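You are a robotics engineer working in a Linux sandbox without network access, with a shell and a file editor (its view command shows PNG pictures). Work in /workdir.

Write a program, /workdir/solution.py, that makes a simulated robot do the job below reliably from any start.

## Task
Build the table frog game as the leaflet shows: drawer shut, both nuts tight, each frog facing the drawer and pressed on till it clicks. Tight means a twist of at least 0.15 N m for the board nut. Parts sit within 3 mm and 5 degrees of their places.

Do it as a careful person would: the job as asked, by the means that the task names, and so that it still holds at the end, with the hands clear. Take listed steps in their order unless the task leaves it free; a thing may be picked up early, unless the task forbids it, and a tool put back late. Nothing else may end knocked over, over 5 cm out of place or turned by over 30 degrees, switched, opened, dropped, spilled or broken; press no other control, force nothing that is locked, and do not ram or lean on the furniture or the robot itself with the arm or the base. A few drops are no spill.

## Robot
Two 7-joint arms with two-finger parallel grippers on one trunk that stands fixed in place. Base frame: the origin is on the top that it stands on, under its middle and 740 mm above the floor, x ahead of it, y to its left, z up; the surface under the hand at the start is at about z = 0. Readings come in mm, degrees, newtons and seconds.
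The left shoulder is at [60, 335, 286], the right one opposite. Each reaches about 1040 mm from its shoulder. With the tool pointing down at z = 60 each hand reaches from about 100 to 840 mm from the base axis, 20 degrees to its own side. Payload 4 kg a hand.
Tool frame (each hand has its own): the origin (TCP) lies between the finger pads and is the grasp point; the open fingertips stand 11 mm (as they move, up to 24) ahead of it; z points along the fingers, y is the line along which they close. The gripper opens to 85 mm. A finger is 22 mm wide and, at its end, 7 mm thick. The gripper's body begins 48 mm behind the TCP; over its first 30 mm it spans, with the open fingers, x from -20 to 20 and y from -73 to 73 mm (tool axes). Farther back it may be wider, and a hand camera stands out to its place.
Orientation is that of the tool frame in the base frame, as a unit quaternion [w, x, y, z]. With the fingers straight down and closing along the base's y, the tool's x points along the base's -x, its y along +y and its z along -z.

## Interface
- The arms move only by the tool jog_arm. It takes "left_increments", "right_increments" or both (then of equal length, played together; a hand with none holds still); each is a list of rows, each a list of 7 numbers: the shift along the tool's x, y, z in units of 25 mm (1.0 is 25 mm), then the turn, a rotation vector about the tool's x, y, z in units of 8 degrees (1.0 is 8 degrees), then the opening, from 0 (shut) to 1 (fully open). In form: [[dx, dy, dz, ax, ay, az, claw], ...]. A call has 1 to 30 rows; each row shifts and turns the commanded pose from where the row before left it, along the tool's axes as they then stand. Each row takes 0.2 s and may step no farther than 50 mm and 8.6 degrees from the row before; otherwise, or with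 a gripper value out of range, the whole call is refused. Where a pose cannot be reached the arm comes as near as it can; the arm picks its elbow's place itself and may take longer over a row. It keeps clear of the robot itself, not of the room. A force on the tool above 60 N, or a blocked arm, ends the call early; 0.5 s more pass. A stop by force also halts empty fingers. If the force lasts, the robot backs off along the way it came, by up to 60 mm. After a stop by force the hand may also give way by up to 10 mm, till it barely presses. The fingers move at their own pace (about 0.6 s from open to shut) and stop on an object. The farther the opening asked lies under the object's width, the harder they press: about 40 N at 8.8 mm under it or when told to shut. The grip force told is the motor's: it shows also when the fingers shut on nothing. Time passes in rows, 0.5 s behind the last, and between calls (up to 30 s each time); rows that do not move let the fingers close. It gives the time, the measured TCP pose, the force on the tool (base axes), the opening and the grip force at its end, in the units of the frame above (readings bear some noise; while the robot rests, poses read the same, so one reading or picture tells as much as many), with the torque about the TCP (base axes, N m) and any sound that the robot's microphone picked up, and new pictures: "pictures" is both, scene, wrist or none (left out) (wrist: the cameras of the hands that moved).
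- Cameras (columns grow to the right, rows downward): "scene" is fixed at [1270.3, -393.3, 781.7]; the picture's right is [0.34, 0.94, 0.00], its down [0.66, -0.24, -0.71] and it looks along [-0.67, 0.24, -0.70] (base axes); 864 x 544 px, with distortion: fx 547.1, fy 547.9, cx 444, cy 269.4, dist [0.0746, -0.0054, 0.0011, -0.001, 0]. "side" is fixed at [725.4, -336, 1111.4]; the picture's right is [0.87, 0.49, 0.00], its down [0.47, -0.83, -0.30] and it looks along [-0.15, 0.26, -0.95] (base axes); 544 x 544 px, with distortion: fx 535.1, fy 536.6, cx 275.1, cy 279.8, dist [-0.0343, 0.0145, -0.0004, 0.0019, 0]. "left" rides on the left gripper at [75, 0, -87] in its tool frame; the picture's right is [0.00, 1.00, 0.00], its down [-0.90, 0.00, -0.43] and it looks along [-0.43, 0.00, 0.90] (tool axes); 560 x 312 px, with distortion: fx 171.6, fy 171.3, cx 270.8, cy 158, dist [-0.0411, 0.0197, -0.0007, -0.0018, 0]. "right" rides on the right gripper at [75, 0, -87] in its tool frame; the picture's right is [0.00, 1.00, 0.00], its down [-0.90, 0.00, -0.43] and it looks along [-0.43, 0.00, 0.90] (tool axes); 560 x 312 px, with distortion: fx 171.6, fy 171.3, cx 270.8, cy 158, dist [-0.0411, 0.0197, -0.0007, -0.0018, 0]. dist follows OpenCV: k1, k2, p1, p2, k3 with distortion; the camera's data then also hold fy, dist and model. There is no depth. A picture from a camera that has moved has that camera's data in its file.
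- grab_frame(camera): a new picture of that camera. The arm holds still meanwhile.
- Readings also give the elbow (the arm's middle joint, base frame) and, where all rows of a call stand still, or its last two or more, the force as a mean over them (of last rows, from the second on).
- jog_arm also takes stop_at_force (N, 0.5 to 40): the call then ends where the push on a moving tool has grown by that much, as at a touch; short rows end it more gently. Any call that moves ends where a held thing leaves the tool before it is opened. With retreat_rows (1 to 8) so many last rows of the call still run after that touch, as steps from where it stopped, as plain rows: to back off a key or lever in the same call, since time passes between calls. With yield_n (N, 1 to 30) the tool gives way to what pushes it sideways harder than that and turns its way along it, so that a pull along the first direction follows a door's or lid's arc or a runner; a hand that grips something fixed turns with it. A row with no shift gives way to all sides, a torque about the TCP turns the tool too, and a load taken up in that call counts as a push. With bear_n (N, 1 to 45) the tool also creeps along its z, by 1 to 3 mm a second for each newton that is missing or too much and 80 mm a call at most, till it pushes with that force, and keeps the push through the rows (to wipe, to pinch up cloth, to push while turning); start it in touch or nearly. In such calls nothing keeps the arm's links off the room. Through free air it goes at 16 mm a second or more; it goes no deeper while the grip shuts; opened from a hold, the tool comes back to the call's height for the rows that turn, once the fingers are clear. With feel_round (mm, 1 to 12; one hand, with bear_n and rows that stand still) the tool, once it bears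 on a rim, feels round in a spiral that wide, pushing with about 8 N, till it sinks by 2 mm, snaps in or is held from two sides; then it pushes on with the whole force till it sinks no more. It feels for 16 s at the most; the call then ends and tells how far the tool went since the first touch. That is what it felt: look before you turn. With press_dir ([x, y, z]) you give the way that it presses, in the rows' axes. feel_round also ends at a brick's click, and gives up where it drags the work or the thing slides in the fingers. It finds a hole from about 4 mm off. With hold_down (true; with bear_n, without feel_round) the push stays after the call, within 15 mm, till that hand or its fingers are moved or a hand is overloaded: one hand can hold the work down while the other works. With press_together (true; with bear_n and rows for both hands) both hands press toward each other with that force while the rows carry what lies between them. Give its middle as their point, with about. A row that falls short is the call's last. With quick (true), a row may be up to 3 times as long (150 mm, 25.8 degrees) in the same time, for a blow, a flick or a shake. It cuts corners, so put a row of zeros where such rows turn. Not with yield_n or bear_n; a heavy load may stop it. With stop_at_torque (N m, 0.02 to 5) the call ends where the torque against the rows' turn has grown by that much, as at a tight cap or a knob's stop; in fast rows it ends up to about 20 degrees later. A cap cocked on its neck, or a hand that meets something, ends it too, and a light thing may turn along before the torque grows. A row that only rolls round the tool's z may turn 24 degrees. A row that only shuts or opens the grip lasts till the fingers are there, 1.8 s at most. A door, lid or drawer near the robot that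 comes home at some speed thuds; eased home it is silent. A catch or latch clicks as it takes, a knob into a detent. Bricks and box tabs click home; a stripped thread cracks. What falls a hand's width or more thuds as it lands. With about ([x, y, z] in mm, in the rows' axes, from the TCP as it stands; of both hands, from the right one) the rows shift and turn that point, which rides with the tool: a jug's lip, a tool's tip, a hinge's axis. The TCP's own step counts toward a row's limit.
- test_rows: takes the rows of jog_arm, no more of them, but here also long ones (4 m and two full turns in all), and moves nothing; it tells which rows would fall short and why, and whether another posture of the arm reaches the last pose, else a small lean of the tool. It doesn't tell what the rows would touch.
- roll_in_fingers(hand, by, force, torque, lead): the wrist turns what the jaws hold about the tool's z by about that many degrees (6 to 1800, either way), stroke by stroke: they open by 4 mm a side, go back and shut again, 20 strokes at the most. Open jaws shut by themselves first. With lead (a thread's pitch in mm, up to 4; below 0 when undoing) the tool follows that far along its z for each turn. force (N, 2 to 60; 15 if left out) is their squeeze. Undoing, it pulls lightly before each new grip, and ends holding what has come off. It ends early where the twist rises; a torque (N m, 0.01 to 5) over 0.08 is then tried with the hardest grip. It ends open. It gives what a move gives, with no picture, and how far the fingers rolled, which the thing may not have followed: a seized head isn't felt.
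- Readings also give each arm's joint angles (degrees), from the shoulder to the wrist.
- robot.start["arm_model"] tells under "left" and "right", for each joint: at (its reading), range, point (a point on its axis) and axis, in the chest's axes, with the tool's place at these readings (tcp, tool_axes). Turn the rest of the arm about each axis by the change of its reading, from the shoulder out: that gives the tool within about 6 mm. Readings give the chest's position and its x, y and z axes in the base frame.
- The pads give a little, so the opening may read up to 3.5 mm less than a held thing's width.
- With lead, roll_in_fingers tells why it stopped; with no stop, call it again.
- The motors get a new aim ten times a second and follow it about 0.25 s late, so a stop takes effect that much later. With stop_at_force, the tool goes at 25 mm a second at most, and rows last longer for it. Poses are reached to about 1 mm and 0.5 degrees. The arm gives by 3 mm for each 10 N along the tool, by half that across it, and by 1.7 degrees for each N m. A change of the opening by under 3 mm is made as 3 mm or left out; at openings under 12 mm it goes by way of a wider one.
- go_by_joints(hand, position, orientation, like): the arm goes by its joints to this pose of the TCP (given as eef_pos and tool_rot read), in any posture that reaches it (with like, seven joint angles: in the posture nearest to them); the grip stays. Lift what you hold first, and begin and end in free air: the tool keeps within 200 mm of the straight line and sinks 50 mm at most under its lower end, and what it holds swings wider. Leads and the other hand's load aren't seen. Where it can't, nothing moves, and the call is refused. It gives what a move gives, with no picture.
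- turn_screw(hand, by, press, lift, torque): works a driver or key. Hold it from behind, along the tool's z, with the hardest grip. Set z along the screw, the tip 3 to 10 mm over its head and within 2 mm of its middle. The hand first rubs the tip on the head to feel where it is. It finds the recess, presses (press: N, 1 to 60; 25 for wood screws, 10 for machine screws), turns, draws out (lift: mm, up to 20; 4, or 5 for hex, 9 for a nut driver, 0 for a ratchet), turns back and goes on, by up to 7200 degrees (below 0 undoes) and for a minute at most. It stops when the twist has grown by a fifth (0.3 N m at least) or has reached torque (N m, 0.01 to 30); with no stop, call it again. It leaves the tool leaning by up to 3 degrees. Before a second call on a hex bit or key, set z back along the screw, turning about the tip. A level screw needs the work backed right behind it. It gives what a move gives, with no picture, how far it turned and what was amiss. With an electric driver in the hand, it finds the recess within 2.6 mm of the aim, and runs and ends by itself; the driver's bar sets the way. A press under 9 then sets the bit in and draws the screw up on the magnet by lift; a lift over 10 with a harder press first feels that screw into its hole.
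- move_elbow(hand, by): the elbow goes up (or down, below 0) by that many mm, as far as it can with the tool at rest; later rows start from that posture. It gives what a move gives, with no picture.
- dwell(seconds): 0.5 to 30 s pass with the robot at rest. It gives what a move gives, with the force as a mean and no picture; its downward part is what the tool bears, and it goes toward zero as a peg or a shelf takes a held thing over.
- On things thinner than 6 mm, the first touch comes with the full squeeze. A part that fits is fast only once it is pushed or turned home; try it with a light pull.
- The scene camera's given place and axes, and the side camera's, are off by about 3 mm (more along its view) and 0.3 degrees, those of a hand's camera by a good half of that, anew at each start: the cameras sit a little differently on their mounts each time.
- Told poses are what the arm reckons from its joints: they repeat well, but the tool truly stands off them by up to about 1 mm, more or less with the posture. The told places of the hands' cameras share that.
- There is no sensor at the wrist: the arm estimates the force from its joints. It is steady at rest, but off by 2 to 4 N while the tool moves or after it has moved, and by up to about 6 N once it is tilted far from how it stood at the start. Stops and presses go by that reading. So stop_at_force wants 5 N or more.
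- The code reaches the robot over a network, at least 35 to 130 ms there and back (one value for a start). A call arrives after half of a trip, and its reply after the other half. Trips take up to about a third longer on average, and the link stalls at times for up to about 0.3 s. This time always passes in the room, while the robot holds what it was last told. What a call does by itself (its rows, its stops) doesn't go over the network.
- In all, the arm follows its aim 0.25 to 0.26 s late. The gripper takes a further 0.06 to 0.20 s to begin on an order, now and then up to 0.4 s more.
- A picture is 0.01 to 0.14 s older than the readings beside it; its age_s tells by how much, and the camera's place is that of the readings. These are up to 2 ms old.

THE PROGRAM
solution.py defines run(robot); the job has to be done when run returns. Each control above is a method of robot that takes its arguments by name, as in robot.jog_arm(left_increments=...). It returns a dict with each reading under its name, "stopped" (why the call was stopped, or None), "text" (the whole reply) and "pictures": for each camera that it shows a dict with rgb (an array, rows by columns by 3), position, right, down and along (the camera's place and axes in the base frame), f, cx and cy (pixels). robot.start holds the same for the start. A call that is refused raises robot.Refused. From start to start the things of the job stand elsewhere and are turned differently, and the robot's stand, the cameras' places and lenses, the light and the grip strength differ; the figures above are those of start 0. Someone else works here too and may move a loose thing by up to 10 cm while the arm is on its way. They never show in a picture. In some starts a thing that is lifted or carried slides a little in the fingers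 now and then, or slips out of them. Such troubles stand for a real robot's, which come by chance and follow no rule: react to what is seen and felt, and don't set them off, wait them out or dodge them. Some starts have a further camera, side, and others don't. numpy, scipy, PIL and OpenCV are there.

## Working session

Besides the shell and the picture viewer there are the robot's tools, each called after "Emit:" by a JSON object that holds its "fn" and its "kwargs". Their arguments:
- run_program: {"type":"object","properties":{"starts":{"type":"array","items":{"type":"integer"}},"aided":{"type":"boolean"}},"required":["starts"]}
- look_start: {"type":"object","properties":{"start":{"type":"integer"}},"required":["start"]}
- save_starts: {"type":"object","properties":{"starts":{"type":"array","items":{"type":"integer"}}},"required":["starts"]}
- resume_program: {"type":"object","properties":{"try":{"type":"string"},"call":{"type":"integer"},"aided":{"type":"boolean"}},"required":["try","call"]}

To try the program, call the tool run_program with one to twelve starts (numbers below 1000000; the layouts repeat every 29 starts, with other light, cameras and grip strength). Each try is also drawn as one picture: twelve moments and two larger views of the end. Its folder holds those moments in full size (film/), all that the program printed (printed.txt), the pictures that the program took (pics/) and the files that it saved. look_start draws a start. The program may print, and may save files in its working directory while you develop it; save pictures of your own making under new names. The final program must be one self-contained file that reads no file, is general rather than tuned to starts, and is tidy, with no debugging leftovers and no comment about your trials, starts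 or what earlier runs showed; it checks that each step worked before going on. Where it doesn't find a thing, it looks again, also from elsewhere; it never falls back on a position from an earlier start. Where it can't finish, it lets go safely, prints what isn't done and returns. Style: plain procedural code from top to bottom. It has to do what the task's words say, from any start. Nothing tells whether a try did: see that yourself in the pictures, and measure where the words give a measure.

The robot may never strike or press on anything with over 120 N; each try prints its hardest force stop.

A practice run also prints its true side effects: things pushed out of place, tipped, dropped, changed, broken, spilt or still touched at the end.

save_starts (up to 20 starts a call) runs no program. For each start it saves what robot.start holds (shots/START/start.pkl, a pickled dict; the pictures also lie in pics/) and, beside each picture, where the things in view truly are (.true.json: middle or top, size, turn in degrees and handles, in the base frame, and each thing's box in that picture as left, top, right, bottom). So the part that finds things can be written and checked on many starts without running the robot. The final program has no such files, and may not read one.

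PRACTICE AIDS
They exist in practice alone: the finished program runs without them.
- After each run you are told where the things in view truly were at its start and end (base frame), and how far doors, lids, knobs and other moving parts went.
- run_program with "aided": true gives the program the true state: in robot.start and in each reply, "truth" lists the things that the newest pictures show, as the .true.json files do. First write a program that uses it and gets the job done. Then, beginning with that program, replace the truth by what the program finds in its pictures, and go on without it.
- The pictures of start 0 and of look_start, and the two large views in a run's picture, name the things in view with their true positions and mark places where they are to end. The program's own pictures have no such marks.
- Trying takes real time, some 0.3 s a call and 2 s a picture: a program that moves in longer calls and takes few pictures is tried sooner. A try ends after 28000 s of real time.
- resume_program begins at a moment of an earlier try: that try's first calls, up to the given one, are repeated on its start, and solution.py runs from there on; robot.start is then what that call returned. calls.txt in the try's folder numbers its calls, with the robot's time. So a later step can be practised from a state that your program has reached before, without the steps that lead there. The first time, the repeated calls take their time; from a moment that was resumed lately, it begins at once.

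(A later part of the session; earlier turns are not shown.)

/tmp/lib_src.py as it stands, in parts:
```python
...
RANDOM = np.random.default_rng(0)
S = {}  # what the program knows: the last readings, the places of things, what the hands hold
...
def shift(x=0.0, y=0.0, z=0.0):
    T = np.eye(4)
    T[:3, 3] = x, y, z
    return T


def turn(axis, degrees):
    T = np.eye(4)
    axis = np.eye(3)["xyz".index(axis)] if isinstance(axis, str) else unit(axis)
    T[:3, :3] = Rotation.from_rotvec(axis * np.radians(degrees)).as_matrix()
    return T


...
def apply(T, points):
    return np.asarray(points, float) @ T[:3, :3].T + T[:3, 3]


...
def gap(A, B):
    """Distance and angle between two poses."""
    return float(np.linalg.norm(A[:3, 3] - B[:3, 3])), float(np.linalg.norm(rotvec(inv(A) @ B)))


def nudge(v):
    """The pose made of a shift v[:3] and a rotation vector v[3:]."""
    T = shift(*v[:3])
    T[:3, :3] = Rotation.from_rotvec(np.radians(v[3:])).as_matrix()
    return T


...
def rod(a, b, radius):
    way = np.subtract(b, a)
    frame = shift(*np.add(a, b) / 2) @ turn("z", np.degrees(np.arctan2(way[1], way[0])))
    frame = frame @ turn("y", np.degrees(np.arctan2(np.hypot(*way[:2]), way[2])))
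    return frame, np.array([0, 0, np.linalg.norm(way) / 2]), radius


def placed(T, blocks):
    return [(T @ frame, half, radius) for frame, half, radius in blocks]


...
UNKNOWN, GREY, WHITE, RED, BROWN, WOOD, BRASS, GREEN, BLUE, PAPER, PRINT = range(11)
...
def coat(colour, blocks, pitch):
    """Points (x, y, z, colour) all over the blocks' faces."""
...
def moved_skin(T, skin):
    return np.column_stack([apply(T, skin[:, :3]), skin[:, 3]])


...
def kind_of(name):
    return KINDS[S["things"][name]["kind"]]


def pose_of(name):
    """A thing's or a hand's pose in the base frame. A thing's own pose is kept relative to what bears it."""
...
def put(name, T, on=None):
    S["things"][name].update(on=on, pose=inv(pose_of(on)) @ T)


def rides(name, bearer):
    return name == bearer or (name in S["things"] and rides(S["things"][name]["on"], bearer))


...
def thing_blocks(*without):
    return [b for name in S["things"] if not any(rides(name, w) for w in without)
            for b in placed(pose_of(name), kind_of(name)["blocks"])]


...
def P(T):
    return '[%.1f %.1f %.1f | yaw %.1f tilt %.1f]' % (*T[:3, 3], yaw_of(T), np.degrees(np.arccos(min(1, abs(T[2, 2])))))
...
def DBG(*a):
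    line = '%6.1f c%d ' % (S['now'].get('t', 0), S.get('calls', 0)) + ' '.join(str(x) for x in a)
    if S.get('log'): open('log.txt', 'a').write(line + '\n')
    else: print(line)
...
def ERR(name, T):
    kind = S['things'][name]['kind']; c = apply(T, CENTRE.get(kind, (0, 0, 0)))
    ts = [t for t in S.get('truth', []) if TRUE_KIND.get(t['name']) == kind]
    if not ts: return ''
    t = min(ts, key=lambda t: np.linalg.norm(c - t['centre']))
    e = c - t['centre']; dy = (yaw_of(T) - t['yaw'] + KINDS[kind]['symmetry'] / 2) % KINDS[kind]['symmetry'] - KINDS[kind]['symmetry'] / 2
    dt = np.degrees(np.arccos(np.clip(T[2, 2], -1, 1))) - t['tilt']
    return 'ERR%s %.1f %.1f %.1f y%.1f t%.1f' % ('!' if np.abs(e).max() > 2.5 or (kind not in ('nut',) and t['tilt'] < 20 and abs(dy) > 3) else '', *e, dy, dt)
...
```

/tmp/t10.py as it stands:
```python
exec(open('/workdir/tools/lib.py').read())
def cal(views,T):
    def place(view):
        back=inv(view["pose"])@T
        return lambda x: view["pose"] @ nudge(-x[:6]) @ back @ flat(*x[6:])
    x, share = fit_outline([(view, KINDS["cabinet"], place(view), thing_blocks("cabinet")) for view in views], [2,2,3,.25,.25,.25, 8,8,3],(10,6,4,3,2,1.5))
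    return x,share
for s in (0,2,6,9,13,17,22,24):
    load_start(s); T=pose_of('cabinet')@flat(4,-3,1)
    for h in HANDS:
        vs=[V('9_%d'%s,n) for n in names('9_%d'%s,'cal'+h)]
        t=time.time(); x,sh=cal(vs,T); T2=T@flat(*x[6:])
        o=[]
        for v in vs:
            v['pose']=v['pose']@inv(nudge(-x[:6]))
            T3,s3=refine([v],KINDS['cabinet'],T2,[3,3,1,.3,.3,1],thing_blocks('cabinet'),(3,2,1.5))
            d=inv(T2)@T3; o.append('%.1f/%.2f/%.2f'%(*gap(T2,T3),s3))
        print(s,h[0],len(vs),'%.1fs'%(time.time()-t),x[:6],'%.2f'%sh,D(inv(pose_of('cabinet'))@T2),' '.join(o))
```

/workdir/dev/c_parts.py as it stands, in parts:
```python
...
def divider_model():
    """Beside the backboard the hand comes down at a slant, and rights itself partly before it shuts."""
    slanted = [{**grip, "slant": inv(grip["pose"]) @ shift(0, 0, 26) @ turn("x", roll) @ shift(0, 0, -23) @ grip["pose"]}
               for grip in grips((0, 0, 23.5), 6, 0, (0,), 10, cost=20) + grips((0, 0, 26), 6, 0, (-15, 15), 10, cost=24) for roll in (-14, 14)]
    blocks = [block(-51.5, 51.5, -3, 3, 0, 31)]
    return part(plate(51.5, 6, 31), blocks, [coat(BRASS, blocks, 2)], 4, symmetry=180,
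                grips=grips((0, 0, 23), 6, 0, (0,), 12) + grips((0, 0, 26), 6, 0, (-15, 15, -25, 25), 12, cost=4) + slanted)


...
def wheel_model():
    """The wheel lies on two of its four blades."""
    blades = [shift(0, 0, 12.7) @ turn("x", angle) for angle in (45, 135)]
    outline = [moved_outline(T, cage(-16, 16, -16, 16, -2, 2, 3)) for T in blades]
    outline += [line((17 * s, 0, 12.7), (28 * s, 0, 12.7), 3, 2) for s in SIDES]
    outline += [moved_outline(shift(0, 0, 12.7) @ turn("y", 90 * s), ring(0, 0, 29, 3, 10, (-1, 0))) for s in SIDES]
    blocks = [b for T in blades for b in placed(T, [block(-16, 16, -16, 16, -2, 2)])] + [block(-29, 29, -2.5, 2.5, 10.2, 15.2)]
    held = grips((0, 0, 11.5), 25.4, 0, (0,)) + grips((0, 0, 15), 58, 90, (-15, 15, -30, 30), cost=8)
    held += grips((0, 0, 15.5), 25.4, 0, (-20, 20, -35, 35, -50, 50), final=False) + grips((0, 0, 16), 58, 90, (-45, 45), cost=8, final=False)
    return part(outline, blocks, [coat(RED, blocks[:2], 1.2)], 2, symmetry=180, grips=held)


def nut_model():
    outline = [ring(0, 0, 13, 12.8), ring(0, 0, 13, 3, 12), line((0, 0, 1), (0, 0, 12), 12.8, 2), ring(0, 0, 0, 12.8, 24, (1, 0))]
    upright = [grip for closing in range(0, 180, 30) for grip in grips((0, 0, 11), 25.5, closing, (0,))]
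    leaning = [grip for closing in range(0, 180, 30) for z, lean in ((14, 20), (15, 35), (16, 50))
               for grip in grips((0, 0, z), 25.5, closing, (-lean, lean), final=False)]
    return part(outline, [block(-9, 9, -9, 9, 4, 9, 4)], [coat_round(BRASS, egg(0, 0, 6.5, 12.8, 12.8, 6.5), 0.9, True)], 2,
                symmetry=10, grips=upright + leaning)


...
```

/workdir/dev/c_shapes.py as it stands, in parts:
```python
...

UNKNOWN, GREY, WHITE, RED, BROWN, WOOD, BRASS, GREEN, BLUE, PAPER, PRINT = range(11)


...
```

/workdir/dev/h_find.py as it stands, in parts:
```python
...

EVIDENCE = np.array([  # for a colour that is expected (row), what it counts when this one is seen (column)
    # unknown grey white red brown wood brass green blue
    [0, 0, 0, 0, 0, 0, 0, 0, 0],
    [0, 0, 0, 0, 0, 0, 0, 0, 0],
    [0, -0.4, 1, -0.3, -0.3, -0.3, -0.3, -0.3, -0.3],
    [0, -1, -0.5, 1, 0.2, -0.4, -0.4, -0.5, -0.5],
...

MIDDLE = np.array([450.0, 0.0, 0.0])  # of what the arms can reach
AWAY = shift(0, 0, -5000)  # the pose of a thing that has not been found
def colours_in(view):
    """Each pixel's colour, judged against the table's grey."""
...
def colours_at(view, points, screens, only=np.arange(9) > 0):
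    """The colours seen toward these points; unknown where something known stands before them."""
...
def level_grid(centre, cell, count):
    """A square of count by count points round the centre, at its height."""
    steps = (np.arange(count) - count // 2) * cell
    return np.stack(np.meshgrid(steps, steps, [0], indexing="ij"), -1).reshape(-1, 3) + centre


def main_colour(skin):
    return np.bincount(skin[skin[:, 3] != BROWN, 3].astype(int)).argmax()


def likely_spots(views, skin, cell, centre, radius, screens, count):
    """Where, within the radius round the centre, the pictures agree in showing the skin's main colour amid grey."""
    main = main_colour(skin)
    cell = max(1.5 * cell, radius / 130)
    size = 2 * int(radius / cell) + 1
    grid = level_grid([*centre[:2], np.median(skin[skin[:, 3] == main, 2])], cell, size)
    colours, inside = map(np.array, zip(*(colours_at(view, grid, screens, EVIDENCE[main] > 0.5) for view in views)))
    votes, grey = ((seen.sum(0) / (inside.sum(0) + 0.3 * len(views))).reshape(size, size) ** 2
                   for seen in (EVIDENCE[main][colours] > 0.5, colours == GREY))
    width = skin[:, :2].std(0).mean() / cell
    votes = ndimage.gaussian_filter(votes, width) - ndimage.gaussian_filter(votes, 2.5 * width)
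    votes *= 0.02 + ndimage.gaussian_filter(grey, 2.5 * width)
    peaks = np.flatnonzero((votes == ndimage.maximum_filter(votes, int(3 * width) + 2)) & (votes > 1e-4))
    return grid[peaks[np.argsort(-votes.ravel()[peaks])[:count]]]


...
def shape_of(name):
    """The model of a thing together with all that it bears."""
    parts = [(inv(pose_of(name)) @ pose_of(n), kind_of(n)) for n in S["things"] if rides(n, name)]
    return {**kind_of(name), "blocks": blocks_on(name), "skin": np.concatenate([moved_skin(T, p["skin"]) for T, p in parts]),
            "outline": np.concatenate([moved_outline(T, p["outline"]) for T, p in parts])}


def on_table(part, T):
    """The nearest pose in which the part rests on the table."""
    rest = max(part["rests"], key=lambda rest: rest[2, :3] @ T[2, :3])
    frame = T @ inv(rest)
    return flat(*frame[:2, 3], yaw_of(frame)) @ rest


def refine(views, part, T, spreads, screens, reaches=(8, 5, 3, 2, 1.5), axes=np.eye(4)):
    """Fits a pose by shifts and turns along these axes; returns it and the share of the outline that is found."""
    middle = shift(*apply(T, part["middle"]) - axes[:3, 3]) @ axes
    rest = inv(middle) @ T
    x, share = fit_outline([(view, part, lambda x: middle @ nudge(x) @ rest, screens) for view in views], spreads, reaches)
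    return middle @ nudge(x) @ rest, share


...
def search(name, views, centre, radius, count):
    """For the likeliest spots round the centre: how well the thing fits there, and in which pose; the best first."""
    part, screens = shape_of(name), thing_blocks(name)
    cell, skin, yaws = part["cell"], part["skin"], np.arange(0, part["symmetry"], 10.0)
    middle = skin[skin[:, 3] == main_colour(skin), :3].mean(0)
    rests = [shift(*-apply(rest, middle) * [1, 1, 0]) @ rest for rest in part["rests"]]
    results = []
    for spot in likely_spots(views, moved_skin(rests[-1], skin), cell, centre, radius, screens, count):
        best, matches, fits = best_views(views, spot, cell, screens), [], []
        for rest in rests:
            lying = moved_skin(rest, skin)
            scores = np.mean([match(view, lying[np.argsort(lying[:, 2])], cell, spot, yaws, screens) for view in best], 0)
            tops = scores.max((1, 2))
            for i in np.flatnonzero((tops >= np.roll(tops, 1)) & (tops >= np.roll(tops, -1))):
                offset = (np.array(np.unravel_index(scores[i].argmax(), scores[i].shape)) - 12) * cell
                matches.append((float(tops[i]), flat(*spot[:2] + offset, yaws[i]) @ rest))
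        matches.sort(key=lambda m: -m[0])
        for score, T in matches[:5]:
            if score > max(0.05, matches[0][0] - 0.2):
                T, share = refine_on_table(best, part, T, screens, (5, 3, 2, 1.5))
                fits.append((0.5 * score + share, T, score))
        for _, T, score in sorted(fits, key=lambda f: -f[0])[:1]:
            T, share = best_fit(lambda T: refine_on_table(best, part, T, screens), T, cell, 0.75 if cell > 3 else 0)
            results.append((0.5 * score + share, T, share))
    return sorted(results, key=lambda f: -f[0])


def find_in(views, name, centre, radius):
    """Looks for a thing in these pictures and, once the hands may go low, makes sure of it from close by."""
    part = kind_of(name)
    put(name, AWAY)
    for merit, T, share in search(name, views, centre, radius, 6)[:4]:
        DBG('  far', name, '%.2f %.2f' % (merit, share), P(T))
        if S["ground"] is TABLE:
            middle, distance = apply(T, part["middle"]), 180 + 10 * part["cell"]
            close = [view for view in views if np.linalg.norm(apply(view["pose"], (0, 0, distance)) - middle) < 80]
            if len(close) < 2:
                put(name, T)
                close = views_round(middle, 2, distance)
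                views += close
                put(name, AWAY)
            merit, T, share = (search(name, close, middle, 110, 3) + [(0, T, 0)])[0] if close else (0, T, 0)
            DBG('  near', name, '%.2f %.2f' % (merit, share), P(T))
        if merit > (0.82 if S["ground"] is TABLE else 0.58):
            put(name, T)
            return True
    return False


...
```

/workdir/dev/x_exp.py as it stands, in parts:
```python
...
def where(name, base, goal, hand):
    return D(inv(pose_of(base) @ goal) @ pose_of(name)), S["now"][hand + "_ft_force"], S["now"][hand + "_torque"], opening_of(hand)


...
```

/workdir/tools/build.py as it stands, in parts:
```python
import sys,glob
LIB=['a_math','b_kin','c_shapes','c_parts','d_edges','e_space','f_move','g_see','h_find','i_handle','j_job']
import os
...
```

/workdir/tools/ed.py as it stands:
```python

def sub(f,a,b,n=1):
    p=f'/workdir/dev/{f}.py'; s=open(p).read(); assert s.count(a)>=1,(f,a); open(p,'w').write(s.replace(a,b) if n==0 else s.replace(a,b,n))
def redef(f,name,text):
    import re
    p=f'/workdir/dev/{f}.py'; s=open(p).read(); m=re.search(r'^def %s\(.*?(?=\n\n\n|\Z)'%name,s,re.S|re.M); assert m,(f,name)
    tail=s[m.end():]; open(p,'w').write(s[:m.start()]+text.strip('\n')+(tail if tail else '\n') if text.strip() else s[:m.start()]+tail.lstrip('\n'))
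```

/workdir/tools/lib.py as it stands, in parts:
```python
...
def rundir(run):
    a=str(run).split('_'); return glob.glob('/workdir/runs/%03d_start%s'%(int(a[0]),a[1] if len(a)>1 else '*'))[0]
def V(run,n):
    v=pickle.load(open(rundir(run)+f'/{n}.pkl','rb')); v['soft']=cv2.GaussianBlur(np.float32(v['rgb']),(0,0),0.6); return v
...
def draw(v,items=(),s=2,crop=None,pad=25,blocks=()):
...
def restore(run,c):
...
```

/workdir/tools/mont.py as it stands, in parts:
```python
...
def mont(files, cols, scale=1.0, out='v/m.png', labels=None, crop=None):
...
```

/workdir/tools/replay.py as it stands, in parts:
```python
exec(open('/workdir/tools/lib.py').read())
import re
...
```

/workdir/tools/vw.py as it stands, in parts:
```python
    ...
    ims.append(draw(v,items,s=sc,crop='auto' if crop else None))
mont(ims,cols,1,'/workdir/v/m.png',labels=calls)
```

```bash
cd /workdir && cat dev/t10.py; cat tools/slides.py | head -30; sed -n 60,96p runs/023_start2/log.txt | cut -c1-170
```

```text
def run(robot):
    dev_begin(robot)
    survey(); checkpoint('survey')
    for name, step in (('backboard', lower_in), ('small frog 1', fit_frog), ('big frog', fit_frog), ('small frog 2', fit_frog)):
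        for _ in range(3):
            try:
                get_ready(name); step(name); checkpoint(name); break
            except Trouble as t: DBG('TROUBLE', name, t)
    true_report()
import re,sys,glob,numpy as np
for f in sorted(glob.glob('/workdir/runs/%03d_start*/log.txt'%int(sys.argv[1]))):
    prev=None; out=[]; picks=0
    for l in open(f):
        m=re.match(r'\s*([\d.]+) c(\d+)\s+(.*)',l)
        if not m: continue
        t,c,r=float(m[1]),m[2],m[3]
        if r.startswith('grasp'): t0=t; prev=np.zeros(6); picks+=1
        if r.startswith('held'):
            k=re.match(r'held (.*) ([\d.]+) \[(.*)\]',r); v=np.array(k[3].replace('|','').split(),float)
            if prev is not None and (np.abs(v-prev)[:3].max()>2 or abs(v-prev)[4]>3): out.append('%s +%.0fs c%s %s'%(k[1],t-t0,c,np.round(v-prev,1)[[0,2,4]]))
            prev=v
        if 'slipped' in r: out.append('DROP %s +%.0fs c%s'%(r[8:20],t-t0,c))
        if "isn't where" in r or 'has moved' in r: out.append('MOVED %s c%s'%(r[8:],c))
    print(f.split('/')[-2],picks,'picks;','; '.join(out))
 402.6 c148   held drawer 0.83 [0.01 -0.05 -0.18 | 0.30 0.17 -0.10] 1 ERR 0.1 0.6 1.1 y0.3 t0.1
 402.6 c148   locate cabinet 0.93 [-0.34 -0.66 0.04 | 0.10 0.15 -0.03]  1 ERR -0.5 2.3 0.8 y0.3 t0.2
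 402.6 c148   aim [-0.21 0.22 -0.42 | -0.14 -0.11 0.06]
 403.7 c150   held drawer 0.88 [0.02 -0.03 -0.11 | 0.50 0.27 -0.08] 1 ERR 0.2 0.6 1.4 y0.3 t0.2
 403.7 c150   locate cabinet 0.93 [-0.01 -0.59 0.16 | -0.06 -0.02 0.07]  1 ERR -0.5 1.8 1.0 y0.3 t0.2
 403.7 c150   aim [-0.20 -9.10 12.56 | 0.11 -0.19 -0.03]
 405.2 c152   held drawer 0.90 [-0.02 -0.05 0.06 | 0.39 0.10 -0.12] 1 ERR -0.0 -0.2 1.0 y0.3 t-0.5
 405.2 c152   locate cabinet 0.85 [0.02 -0.24 0.02 | 0.03 0.07 -0.07]  1 ERR -0.4 1.5 1.0 y0.3 t0.2
 405.2 c152   aim [-0.37 -0.69 0.19 | -0.03 0.26 0.08]
 411.8 c154   slid [0.66 -0.26 -0.94 | 0.09 0.26 -0.03] [-1.1, -6.8, 0.9]
 411.8 c155   held drawer 0.92 [-0.06 -0.02 0.22 | 0.51 0.07 -0.13] 1 ERR -0.5 0.4 1.0 y0.2 t-0.4
 411.8 c155   inserted [0.55 -0.01 -0.85 | 0.21 0.28 -0.03] [-1.1, -6.8, 0.9]
 415.7 c158   locate cabinet 0.83 [1.33 0.01 0.28 | 0.01 -0.13 0.46]  1 ERR -0.2 0.5 1.3 y-0.3 t0.1
 415.7 c158   locate drawer 0.88 [0.51 0.08 -0.22 | 0.27 -0.20 -0.01]  1 ERR 0.0 0.5 0.9 y-0.3 t0.4
 415.7 c158   left drawer [0.51 -34.92 -0.22 | 0.27 -0.20 -0.01]
 425.6 c162     <jog_arm> {'stop_at_force': 8} stopped in row 13 (right hand): touch
 429.1 c162   pushed [0.95 -1.40 -0.33 | 0.15 -0.17 -0.24] [-0.5, -1.7, 1.7]
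 439.8 c168   locate cabinet 0.79 [-0.36 -0.48 -0.23 | -0.00 -0.05 -0.06]  2 ERR -0.6 0.0 1.0 y-0.3 t0.1
 439.8 c168   locate drawer 0.78 [0.48 0.27 0.09 | -1.00 -0.31 -0.11]  2 ERR -0.9 0.3 1.1 y-0.4 t0.9
 439.8 c168 == checkpoint drawer cpu 61 pics 50
 439.8 c168 fetch divider 1 44 26 ['44', '49', '49']
 439.8 c168 pick divider 1 ('divider 1', 'right', 1) 44 [669.9 -99.6 11.1 | yaw -10.7 tilt 0.3] [669.8 -99.8 49.5 | yaw -10.7 tilt 0.3]
 447.2 c172   locate holder 0.85 [-3.80 -2.40 -0.16 | -0.33 -0.02 0.10]  1 ERR -0.0 -0.1 1.2 y0.4 t0.1
 447.2 c172   locate divider 1 0.97 [0.11 -0.39 -0.01 | -0.70 -0.04 -0.17]  1 ERR -0.2 -0.4 0.7 y0.2 t0.8
 452.9 c176   grasp [-0.24 0.22 -0.77 | -0.03 -0.03 0.14] opening 6.1 of 6 33.8
 456.4 c179   held divider 1 0.93 [1.19 -0.08 10.48 | 0.11 0.01 0.05] 1 ERR -0.8 -0.4 1.2 y0.0 t-0.3
 481.2 c186   watch True [-2.11 221.59 134.04 | 124.85 -0.66 0.84]
 481.2 c187   locate cabinet 0.90 [0.28 0.07 -0.19 | 0.02 -0.08 0.04]  1 ERR -0.3 0.1 0.8 y-0.3 t0.1
 481.2 c188   witness 0.78 [-0.77 -0.10 -0.08 | -0.00 -0.06 -0.15]
 481.2 c188   held divider 1 0.79 [1.37 0.05 10.32 | 0.59 0.28 -0.28] 2 ERR 0.4 -0.2 1.1 y0.6 t-0.4
 481.2 c188   locate cabinet 0.85 [0.01 -0.00 0.00 | -0.00 -0.03 -0.01]  2 ERR -0.3 0.1 0.8 y-0.3 t0.1
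 481.2 c188   locate drawer 0.80 [-0.10 -0.08 -0.35 | 0.51 0.70 -0.14]  2 ERR -0.5 0.1 0.5 y-0.6 t0.5
 481.2 c188   aim [0.39 0.37 40.07 | -0.13 0.23 0.16]
 484.0 c189 TROUBLE divider 1 the divider 1 slipped out of the fingers
 484.0 c190     <go_by_joints> {'hand': 'left'} stopped (right hand): the held thing left the tool; the commanded pose is now the measured one
 485.7 c190 TROUBLE divider 1 stopped (right hand): the held thing left the tool; the commanded pose is now the measured one
 504.4 c197   locate divider 1 0.54 [-0.00 3.08 0.04 | 0.00 0.00 -0.14]  2 ERR! -3.1 -0.5 -16.5 y0.5 t0.0
```

```bash
cd /workdir && cp -r dev /tmp/dev_bak4 && cat > /tmp/e1.py <<'EOF'
exec(open('/workdir/tools/ed.py').read())
redef('d_edges','hidden','''
def sight(eye, points, blocks, grow=-0.3):
    """How much of the way from the eye to each point is free of the blocks: 1 for all of it."""
    free = np.ones(len(points))
    if not len(blocks) or not len(points):
        return free
    frames, half, radius = map(np.array, zip(*blocks))
    half = half + radius[:, None] + grow
    centres, rays = frames[:, :3, 3] - eye, points - eye
    along = np.clip(rays @ centres.T / np.sum(rays ** 2, 1)[:, None], 0, 1)
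    apart = np.sum(centres ** 2, 1) - 2 * along * (rays @ centres.T) + along ** 2 * np.sum(rays ** 2, 1)[:, None]
    p, b = np.nonzero(apart < np.sum(half ** 2, 1))
    start = np.einsum("bi,bij->bj", -centres, frames[:, :3, :3])[b]
    way = np.einsum("pi,pij->pj", rays[p], frames[b, :3, :3]) + 1e-7
    first, second = (-half[b] - start) / way, (half[b] - start) / way
    enter, leave = np.minimum(first, second).max(1), np.maximum(first, second).min(1)
    np.minimum.at(free, p, np.where((enter < leave) & (leave > 0), enter, 1))
    return free


def hidden(eye, points, blocks, grow=-0.3):
    """Which of the points lie behind one of the blocks, seen from the eye."""
    return sight(eye, points, blocks, grow) < 1
''')
EOF
python3 /tmp/e1.py
for s in 0 2 5 6; do echo == $s; grep -n "slipped\|isn't where" runs/023_start$s/log.txt | head -3 | cut -c1-150; ls runs/023_start$s/v0*.pkl | sed 's/.*v0*//; s/.pkl//' | tail -48 | tr '\n' ' '; python3 - <<EOF
import pickle,os
f='/workdir/runs/023_start$s/truth_end.pkl'
if os.path.exists(f):
    for t in pickle.load(open(f,'rb')):
        if 'divider' in t['name'] or 'backboard' in t['name']: print({k:v for k,v in t.items() if k!='box'})
EOF
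done
```

```text
== 0
30: 250.0 c79 TROUBLE drawer the small frog 1 isn't where it was
50: 342.2 c115 TROUBLE drawer the drawer slipped out of the fingers
90: 460.6 c170 TROUBLE divider 1 the divider 1 slipped out of the fingers
18 19 21 23 25 27 30 32 34 36 39 41 43 45 47 49 53 55 59 61 65 72 74 79 82 84 88 95 97 102 107 114 118 120 123 130 133 135 137 139 143 146 156 158 162 169 173 175 {'name': 'lane divider', 'centre': [666.0, 35.0, 20.0], 'size': [103.0, 6.0, 31.0], 'yaw': -22.0, 'tilt': 119, 'foot_top_z': [10.0, 30.0]}
{'name': 'lane divider', 'centre': [688.0, 60.0, 26.0], 'size': [103.0, 6.0, 31.0], 'yaw': -22.0, 'tilt': 9, 'foot_top_z': [10.0, 41.0]}
{'name': 'painted backboard', 'centre': [706.0, 105.0, 74.0], 'size': [180.0, 8.0, 128.0], 'yaw': -22.0, 'tilt': 0, 'foot_top_z': [10.0, 138.0]}
== 2
93: 484.0 c189 TROUBLE divider 1 the divider 1 slipped out of the fingers
21 23 25 27 31 33 35 37 41 43 45 47 49 52 56 58 61 63 68 71 77 84 87 92 97 104 106 111 116 123 127 132 136 143 146 148 150 152 155 158 166 168 172 179 187 188 195 197 {'name': 'lane divider', 'centre': [376.0, -7.0, 32.0], 'size': [103.0, 6.0, 31.0], 'yaw': 90.0, 'tilt': 0, 'foot_top_z': [16.0, 47.0]}
{'name': 'lane divider', 'centre': [675.0, -52.0, 26.0], 'size': [103.0, 6.0, 31.0], 'yaw': -11.0, 'tilt': 0, 'foot_top_z': [10.0, 41.0]}
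{'name': 'painted backboard', 'centre': [684.0, -3.0, 74.0], 'size': [180.0, 8.0, 128.0], 'yaw': -11.0, 'tilt': 0, 'foot_top_z': [10.0, 138.0]}
== 5
277:1160.9 c392 TROUBLE small frog 2 the small frog 2 isn't where it was
400:1449.5 c544 TROUBLE backboard the backboard slipped out of the fingers
477 480 483 486 499 501 506 513 516 518 522 524 526 531 534 538 547 550 552 554 556 558 561 563 565 568 570 572 574 575 579 582 584 586 594 596 599 601 603 607 609 611 613 614 618 620 631 634 == 6
179: 822.1 c266 TROUBLE nut 2 the nut 2 slipped out of the fingers
268:1274.6 c402 TROUBLE small frog 2 the small frog 2 isn't where it was
311:1414.8 c469 TROUBLE big frog the big frog isn't where it was
530 532 536 539 543 546 549 552 555 558 560 562 565 567 569 572 574 576 578 579 581 583 588 590 592 596 598 600 602 603 605 607 610 612 614 617 619 621 623 624 626 628 631 634 638 641 644 645 {'name': 'painted backboard', 'centre': [211.0, -76.0, 74.0], 'size': [180.0, 8.0, 128.0], 'yaw': -165.0, 'tilt': 9, 'foot_top_z': [10.0, 137.0]}
```

```bash
cd /workdir && cat > /tmp/e2.py <<'EOF'
exec(open('/workdir/tools/ed.py').read())
sub('h_find','def find_in(views','''def novelty(view, part, points, others):
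    """Toward each point: how much the colour seen speaks for the part, and how far the sight is free.

    Where another thing with such colours is known to be, it doesn't speak either way."""
    eye = view["pose"][:3, 3]
    far = eye + 3 * (points - eye)
    alike = [b for name in others if kind_of(name)["colour"] in (part["colour"], PRINT) for b in placed(pose_of(name), kind_of(name)["blocks"])]
    worth = part["evidence"][colours_at(view, points, [], np.zeros(9, bool))[0]]
    worth[(worth > 0) & hidden(eye, far, alike, 1.5)] = 0
    return worth, 3 * sight(eye, far, view["screens"] + [b for name in others for b in placed(pose_of(name), kind_of(name)["blocks"])])


def search_aloft(name, views, centre, radius):
    """Like search, for a thing that may lie at any height and slant, as on top of others.

    Many poses climb, by random steps, toward covering as much of its colours in all pictures as they can."""
    part, screens, size = shape_of(name), thing_blocks(name), 64
    others = [n for n in S["things"] if not rides(n, name)]
    skin = RANDOM.permutation(part["skin"][:, :3])[:1200] - part["middle"]
    span = np.linalg.norm(skin, axis=1).max()
    grids = np.array([level_grid([*centre[:2], z], radius / 32, size) for z in np.arange(3, 130, radius / 32)])
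    votes = np.array([sum(worth * (free > 1) for worth, free in (novelty(view, part, grid, others) for view in views)) for grid in grids])
    votes = ndimage.gaussian_filter(np.maximum(votes - 1, 0).reshape(-1, size, size), 8 * span / radius).ravel()
    results = []
    for _ in range(3):
        spot, cell, sheets = grids.reshape(-1, 3)[votes.argmax()], span / 15, []
        votes[np.linalg.norm(grids.reshape(-1, 3) - spot, axis=1) < 1.5 * span] = 0
        for view in views:
            frame = rod(view["pose"][:3, 3], 2 * spot - view["pose"][:3, 3], 0)[0]
            sheets.append((frame[:3, :3], np.linalg.norm(view["pose"][:3, 3] - spot),
                           *novelty(view, part, apply(frame, level_grid((0, 0, 0), cell, size)), others)))

        def cover(turns, middles):
            points = np.float32(skin @ turns.as_matrix().transpose(0, 2, 1) + middles[:, None])
            gain, area = -0.5 * np.sum(points[..., 2] < -1 - spot[2], 1), 1
            for axes, distance, worth, free in sheets:
                local = points @ np.float32(axes)
                depth = 1 + local[..., 2] / distance
                index = np.clip(local[..., :2] / (cell * depth[..., None]) + size // 2 + 0.5, 0, size - 1).astype(int) @ [size, 1]
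                covered = np.zeros((len(points), size * size + 1), np.float32)
                np.put_along_axis(covered, np.where(depth < free[index] + 0.01, index, -1), 1, 1)
                gain, area = gain + covered[:, :-1] @ worth, area + covered[:, :-1].sum(1)
            return gain, gain / area

        turns, middles = Rotation.from_quat(RANDOM.normal(size=(600, 4))), RANDOM.normal(0, span / 6, (600, 3))
        gains = cover(turns, middles)[0]
        for step in np.geomspace(0.35, 0.04, 100):
            tried = (Rotation.from_rotvec(RANDOM.normal(0, step, middles.shape) * RANDOM.random((len(gains), 1))) * turns,
                     middles + RANDOM.normal(0, step * span / 2, middles.shape) * RANDOM.random((len(gains), 1)))
            gain = cover(*tried)[0]
            better, gains = (gain > gains)[:, None], np.maximum(gain, gains)
            keep = np.argsort(-gains)[:max(60, int(0.95 * len(gains)))]
            turns = Rotation.from_quat(np.where(better, tried[0].as_quat(), turns.as_quat())[keep])
            middles, gains = np.where(better, tried[1], middles)[keep], gains[keep]
        starts = []
        for vector, middle, score in zip(turns.as_rotvec(degrees=True), middles + spot, cover(turns, middles)[1]):
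            T = righted(part, nudge([*middle, *vector]) @ shift(*-part["middle"]))
            if score > 0.2 and len(starts) < 16 and all(far > 3 * cell or angle > 15 for far, angle in (gap(T, other) for other in starts)):
                starts.append(T)
                T, share = refine(views, part, T, [4, 4, 4, 6, 6, 6], screens, (5, 3, 2, 1.5))
                results.append((0.5 * score + share, T, share))
                DBG('    aloft %.2f %.2f' % (score, share), P(T), ERR(name, T))
    return sorted(results, key=lambda f: -f[0])


def find_in(views''')
sub('h_find','def on_table(part','''def righted(part, T):
    """Of the poses in which the part looks the same, the one that stands most upright."""
    return max((T @ flip for flip in part["flips"]), key=lambda T: T[2, 2])


def on_table(part''')
sub('h_find','''    rest = max(part["rests"], key=lambda rest: rest[2, :3] @ T[2, :3])
    frame''','''    rest = max(part["rests"], key=lambda rest: rest[2, :3] @ T[2, :3])
    frame''')
redef('h_find','main_colour','')
sub('h_find','main_colour(skin), :3]','part["colour"], :3]')
sub('h_find','def likely_spots(views, skin, cell,','def likely_spots(views, skin, main, cell,')
sub('h_find','    main = main_colour(skin)\n','')
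sub('h_find','moved_skin(rests[-1], skin), cell,','moved_skin(rests[-1], skin), part["colour"], cell,')
# EVIDENCE moves to the shapes
s=open('/workdir/dev/h_find.py').read()
a=s.index('EVIDENCE = np.array'); b=s.index('MIDDLE =')
ev=s[a:b]; open('/workdir/dev/h_find.py','w').write(s[:a]+s[b:])
sub('c_shapes','PAPER, PRINT = range(11)\n','PAPER, PRINT = range(11)\n'+ev.rstrip('\n')+'\n')
redef('c_parts','part','''
def part(outline, blocks, skin, cell, turns=(), **more):
    """A part's edges, solids and coloured surface; cell is the grain with which it is searched for.

    It looks the same after any of the turns about its middle."""
    skin = np.concatenate(skin)
    middle, colours = (skin[:, :3].min(0) + skin[:, :3].max(0)) / 2, skin[:, 3].astype(int)
    return {"outline": np.concatenate(outline), "blocks": blocks, "skin": skin, "cell": cell, "middle": middle,
            "colour": np.bincount(colours, np.where(colours == BROWN, 1e-3, 1)).argmax(), "evidence": EVIDENCE[np.unique(colours)].max(0),
            "flips": [shift(*middle) @ T @ shift(*-middle) for T in (np.eye(4), *turns)],
            "rests": [np.eye(4)], "symmetry": 360, "round": False, **more}
''')
sub('c_parts','[coat(BRASS, blocks, 2)], 4, symmetry=180,','[coat(BRASS, blocks, 2)], 4, [turn("x", 180)], symmetry=180,')
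sub('c_parts','[coat(RED, blocks[:2], 1.2)], 2, symmetry','[coat(RED, blocks[:2], 1.2)], 2, [turn("x", a) for a in (90, 180, 270)], symmetry')
sub('c_parts','''0.9, True)], 2,
                symmetry=10''','''0.9, True)], 2,
                [turn("x", 180)], symmetry=10''')
EOF
python3 /tmp/e2.py; cat > /tmp/a1.py <<'EOF'
exec(open('/workdir/tools/lib.py').read())
import time
run,name=sys.argv[1],sys.argv[2]; calls=[int(c) for c in sys.argv[3:]]
restore(run,calls[0]); S['truth']=pickle.load(open(rundir(run)+'/truth_end.pkl','rb')) if os.path.exists(rundir(run)+'/truth_end.pkl') else []
views=[V(run,'v%04d'%c) for c in calls]
c=pose_of(name)[:3,3]; put(name,AWAY)
t=time.time(); r=search_aloft(name,views,c,160); print(time.time()-t)
for m,T,s in r[:3]: print('%.2f %.2f'%(m,s),P(T),ERR(name,T))
mont([draw(v,[(kind_of(name),r[0][1],thing_blocks(name))],s=2,crop='auto',pad=40) for v in views],3,1,'/workdir/v/m.png',labels=calls)
EOF
python3 /tmp/a1.py 23_0 "divider 1" 173 175 | tail -30;  python3 /tmp/a1.py 23_2 "divider 1" 195 197 | tail -24; python3 /tmp/a1.py 23_5 "backboard" 547 550 552 554 | tail -24
```

```text
 464.8 c173     aloft 0.44 0.36 [643.8 19.7 46.0 | yaw -17.1 tilt 50.1] ERR! -17.3 -4.5 36.0 y4.9 t-68.9
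 464.8 c173     aloft 0.43 0.34 [640.5 22.0 51.3 | yaw 163.6 tilt 39.9] ERR! -19.3 -5.2 43.2 y5.6 t-79.1
 464.8 c173     aloft 0.44 0.45 [646.8 46.9 51.4 | yaw 163.5 tilt 70.3] ERR! -21.6 -2.5 36.6 y5.5 t-48.7
 464.8 c173     aloft 0.47 0.39 [642.6 23.5 44.8 | yaw -14.3 tilt 41.3] ERR! -16.2 -4.3 36.4 y7.7 t-77.7
 464.8 c173     aloft 0.43 0.34 [644.2 42.0 49.7 | yaw -5.7 tilt 67.2] ERR! -21.1 -7.3 35.7 y16.3 t-51.8
 464.8 c173     aloft 0.38 0.41 [649.8 41.8 55.0 | yaw -9.2 tilt 82.4] ERR! -17.8 -8.5 37.0 y12.8 t-36.6
 464.8 c173     aloft 0.41 0.39 [635.8 24.7 54.9 | yaw -17.3 tilt 43.3] ERR! -22.8 -2.7 46.2 y4.7 t-75.7
 464.8 c173     aloft 0.37 0.34 [648.6 14.4 45.8 | yaw 166.4 tilt 45.9] ERR! -16.2 -9.5 36.6 y8.4 t-73.1
 464.8 c173     aloft 0.31 0.31 [645.6 8.6 61.9 | yaw 173.6 tilt 68.5] ERR! -17.8 -12.2 47.6 y15.6 t-50.5
 464.8 c173     aloft 0.40 0.28 [647.1 37.9 60.0 | yaw -7.4 tilt 53.5] ERR! -18.5 -9.5 49.2 y14.6 t-65.5
 464.8 c173     aloft 0.36 0.31 [660.7 53.3 60.9 | yaw 84.0 tilt 81.6] ERR! -12.2 -9.5 37.2 y-74.0 t72.6
 464.8 c173     aloft 0.37 0.31 [670.2 67.1 40.6 | yaw 73.7 tilt 54.5] ERR! -5.8 3.4 23.6 y-84.3 t45.5
 464.8 c173     aloft 0.27 0.27 [703.9 35.7 100.6 | yaw 40.4 tilt 81.1] ERR! 27.4 -34.5 77.0 y62.4 t72.1
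 464.8 c173     aloft 0.63 0.28 [709.8 110.4 79.9 | yaw -42.9 tilt 38.8] ERR! 26.7 58.8 65.9 y-20.9 t29.8
 464.8 c173     aloft 0.86 0.54 [707.6 113.8 75.1 | yaw 139.2 tilt 26.3] ERR! 22.1 60.2 63.0 y-18.8 t17.3
 464.8 c173     aloft 0.57 0.20 [747.4 123.4 66.5 | yaw -59.8 tilt 79.0] ERR! 45.5 57.1 43.5 y-37.8 t70.0
 464.8 c173     aloft 0.62 0.14 [743.9 123.7 64.2 | yaw -51.4 tilt 85.6] ERR! 43.3 54.7 39.4 y-29.4 t76.6
 464.8 c173     aloft 0.45 0.13 [719.8 108.1 73.5 | yaw 122.1 tilt 61.5] ERR! 41.2 57.9 54.9 y-35.9 t52.5
 464.8 c173     aloft 0.45 0.14 [722.5 113.8 75.4 | yaw -71.1 tilt 82.2] ERR! 48.7 59.6 51.5 y-49.1 t73.2
 464.8 c173     aloft 0.68 0.08 [716.6 130.1 70.2 | yaw -46.2 tilt 30.0] ERR! 24.3 63.7 57.7 y-24.2 t21.0
 464.8 c173     aloft 0.37 0.17 [732.9 91.9 83.4 | yaw -77.9 tilt 89.6] ERR! 60.0 35.3 57.5 y-55.9 t80.6
 464.8 c173     aloft 0.34 0.20 [733.9 94.2 77.8 | yaw 90.7 tilt 68.2] ERR! 58.9 40.3 57.6 y-67.3 t59.2
 464.8 c173     aloft 0.45 0.20 [761.3 99.1 68.9 | yaw 85.6 tilt 84.0] ERR! 58.1 42.0 44.5 y-72.4 t75.0
 464.8 c173     aloft 0.42 0.27 [748.7 99.6 69.8 | yaw 89.9 tilt 88.1] ERR! 45.2 40.3 44.4 y-68.1 t79.1
 464.8 c173     aloft 0.45 0.42 [720.8 118.2 74.7 | yaw -70.9 tilt 54.3] ERR! 43.6 64.7 57.8 y-48.9 t45.3
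 464.8 c173     aloft 0.31 0.28 [734.8 77.7 95.9 | yaw 90.4 tilt 83.0] ERR! 62.0 20.0 71.8 y-67.6 t74.0
6.0455639362335205
1.04 0.62 [670.1 47.0 12.6 | yaw 157.5 tilt 70.2] ERR -1.5 -1.5 -2.2 y-0.5 t-48.8
0.97 0.54 [707.6 113.8 75.1 | yaw 139.2 tilt 26.3] ERR! 22.1 60.2 63.0 y-18.8 t17.3
0.91 0.49 [671.1 48.4 16.9 | yaw -20.5 tilt 85.5] ERR -0.4 -1.1 -1.9 y1.5 t-33.5
 498.1 c195     aloft 0.72 0.21 [396.1 -30.5 69.4 | yaw 160.9 tilt 80.8] ERR! 25.2 -9.1 39.9 y70.9 t80.8
 498.1 c195     aloft 0.72 0.21 [421.0 -2.1 69.7 | yaw 159.2 tilt 87.0] ERR! 39.6 -9.6 38.5 y69.2 t87.0
 498.1 c195     aloft 0.73 0.31 [419.5 -40.6 68.9 | yaw 7.5 tilt 88.5] ERR! 41.4 -18.2 36.5 y-82.5 t91.5
 498.1 c195     aloft 0.71 0.23 [429.9 -29.7 71.9 | yaw 26.8 tilt 78.9] ERR! 47.3 -9.0 42.9 y-63.2 t78.9
 498.1 c195     aloft 0.66 0.35 [389.6 40.1 115.7 | yaw -176.7 tilt 78.6] ERR! 12.5 32.0 86.7 y-86.7 t78.6
 498.1 c195     aloft 0.64 0.29 [404.8 40.3 111.3 | yaw 15.3 tilt 73.0] ERR! 35.1 33.9 83.9 y-74.7 t73.0
 498.1 c195     aloft 0.59 0.22 [414.5 40.0 115.1 | yaw 166.7 tilt 82.1] ERR! 35.7 31.9 85.2 y76.7 t82.1
 498.1 c195     aloft 0.55 0.20 [398.8 34.1 117.5 | yaw -164.1 tilt 63.4] ERR! 28.3 28.5 92.5 y-74.1 t63.4
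 498.1 c195     aloft 0.59 0.24 [395.5 39.9 103.8 | yaw -167.8 tilt 68.9] ERR! 21.3 32.5 77.4 y-77.8 t68.9
 498.1 c195     aloft 0.57 0.15 [408.1 35.8 115.6 | yaw 166.1 tilt 71.7] ERR! 30.4 28.2 88.4 y76.1 t71.7
 498.1 c195     aloft 0.58 0.23 [392.7 31.5 115.5 | yaw 15.8 tilt 72.1] ERR! 19.5 24.0 88.2 y-74.2 t72.1
 498.1 c195     aloft 0.61 0.31 [424.4 25.3 112.9 | yaw -36.3 tilt 75.0] ERR! 41.1 19.2 84.9 y53.7 t75.0
 498.1 c195     aloft 0.58 0.21 [394.3 -2.7 119.2 | yaw 104.1 tilt 90.0] ERR! 33.3 8.1 87.2 y14.1 t90.0
 498.1 c195     aloft 0.59 0.21 [402.6 -1.6 118.8 | yaw 128.6 tilt 72.2] ERR! 39.8 12.2 91.5 y38.6 t72.2
 498.1 c195     aloft 0.59 0.27 [430.0 15.2 114.7 | yaw 131.1 tilt 85.6] ERR! 42.7 11.6 83.9 y41.1 t85.6
 498.1 c195     aloft 0.59 0.31 [388.1 21.5 111.3 | yaw -140.4 tilt 67.7] ERR! 19.4 16.2 85.2 y-50.4 t67.7
 498.1 c195     aloft 0.59 0.28 [416.9 14.9 108.7 | yaw 129.5 tilt 73.2] ERR! 30.5 11.3 81.2 y39.5 t73.2
 498.1 c195     aloft 0.59 0.19 [403.7 -2.3 105.4 | yaw 127.5 tilt 73.3] ERR! 40.4 12.5 77.9 y37.5 t73.3
 498.1 c195     aloft 0.55 0.29 [416.5 14.5 119.9 | yaw 119.8 tilt 73.7] ERR! 29.0 12.1 92.3 y29.8 t73.7
 498.1 c195     aloft 0.58 0.20 [423.8 0.6 123.4 | yaw -84.4 tilt 89.7] ERR! 32.4 6.1 91.3 y5.6 t90.3
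6.113660573959351
0.72 0.36 [412.8 -9.6 74.6 | yaw 1.5 tilt 88.5] ERR! 37.1 -18.1 43.0 y-88.5 t88.5
0.68 0.35 [389.6 40.1 115.7 | yaw -176.7 tilt 78.6] ERR! 12.5 32.0 86.7 y-86.7 t78.6
0.68 0.31 [419.5 -40.6 68.9 | yaw 7.5 tilt 88.5] ERR! 41.4 -18.2 36.5 y-82.5 t91.5
1453.2 c547     aloft 0.31 0.33 [582.6 -125.8 49.5 | yaw 128.3 tilt 81.0] 
1453.2 c547     aloft 0.45 0.25 [588.5 -115.4 60.8 | yaw 158.4 tilt 78.5] 
1453.2 c547     aloft 0.32 0.32 [678.5 -64.7 112.9 | yaw -9.4 tilt 76.8] 
1453.2 c547     aloft 0.30 0.23 [645.4 -36.8 90.1 | yaw -161.0 tilt 48.8] 
1453.2 c547     aloft 0.43 0.43 [691.8 -88.9 13.9 | yaw -135.6 tilt 74.4] 
1453.2 c547     aloft 0.38 0.20 [667.9 -97.9 16.3 | yaw 32.5 tilt 65.7] 
1453.2 c547     aloft 0.33 0.48 [630.3 -11.3 84.9 | yaw -137.8 tilt 46.7] 
1453.2 c547     aloft 0.33 0.31 [625.0 -50.7 92.4 | yaw -129.0 tilt 28.4] 
1453.2 c547     aloft 0.41 0.31 [589.5 -33.5 18.7 | yaw -106.0 tilt 68.7] 
1453.2 c547     aloft 0.32 0.25 [681.2 -22.6 70.0 | yaw -161.2 tilt 50.0] 
1453.2 c547     aloft 0.31 0.20 [622.2 -22.3 69.6 | yaw -117.5 tilt 48.3] 
1453.2 c547     aloft 0.35 0.25 [621.9 -107.8 4.5 | yaw -166.7 tilt 67.8] 
1453.2 c547     aloft 0.38 0.28 [672.1 -33.6 -33.2 | yaw -136.7 tilt 23.4] 
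1453.2 c547     aloft 0.25 0.22 [603.8 -63.1 87.1 | yaw 60.5 tilt 56.3] 
1453.2 c547     aloft 0.41 0.24 [698.2 -27.5 22.7 | yaw -146.1 tilt 32.6] 
1453.2 c547     aloft 0.37 0.26 [645.2 -72.5 5.5 | yaw 47.7 tilt 36.0] 
1453.2 c547     aloft 0.27 0.22 [659.4 8.8 60.1 | yaw -155.0 tilt 53.7] 
1453.2 c547     aloft 0.33 0.16 [637.4 41.6 37.2 | yaw 15.4 tilt 89.8] 
1453.2 c547     aloft 0.35 0.26 [698.1 -93.3 122.6 | yaw 40.5 tilt 42.0] 
1453.2 c547     aloft 0.36 0.20 [632.9 -20.1 9.2 | yaw -113.0 tilt 36.7] 
11.577680587768555
1.01 0.80 [673.5 -98.7 6.0 | yaw 41.8 tilt 38.1] 
1.00 0.80 [673.5 -98.7 6.0 | yaw -138.2 tilt 38.1] 
0.87 0.66 [621.5 -29.6 99.6 | yaw 42.0 tilt 42.5] 
```

```bash
cd /workdir && sed -i "/DBG('    aloft/d" dev/h_find.py && cat > /tmp/a2.py <<'EOF'
exec(open('/workdir/tools/lib.py').read())
pal=np.array([[0,0,0],[128,128,128],[255,255,255],[0,0,255],[20,50,110],[90,160,220],[0,255,255],[0,200,0],[255,60,0]],np.uint8)
ims=[]
for a in sys.argv[1:]:
    run,c=a.split(':'); v=restore(run,int(c)); ims+=[v['rgb'][...,::-1].copy(),pal[colours_in(v)]]
mont(ims,4,0.8,'/workdir/v/m.png')
EOF
python3 /tmp/a2.py 23_2:195 23_2:197 23_0:173 23_0:175 23_5:550 23_5:552 23_9:253 23_1:200
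```

```text
(no output)
```

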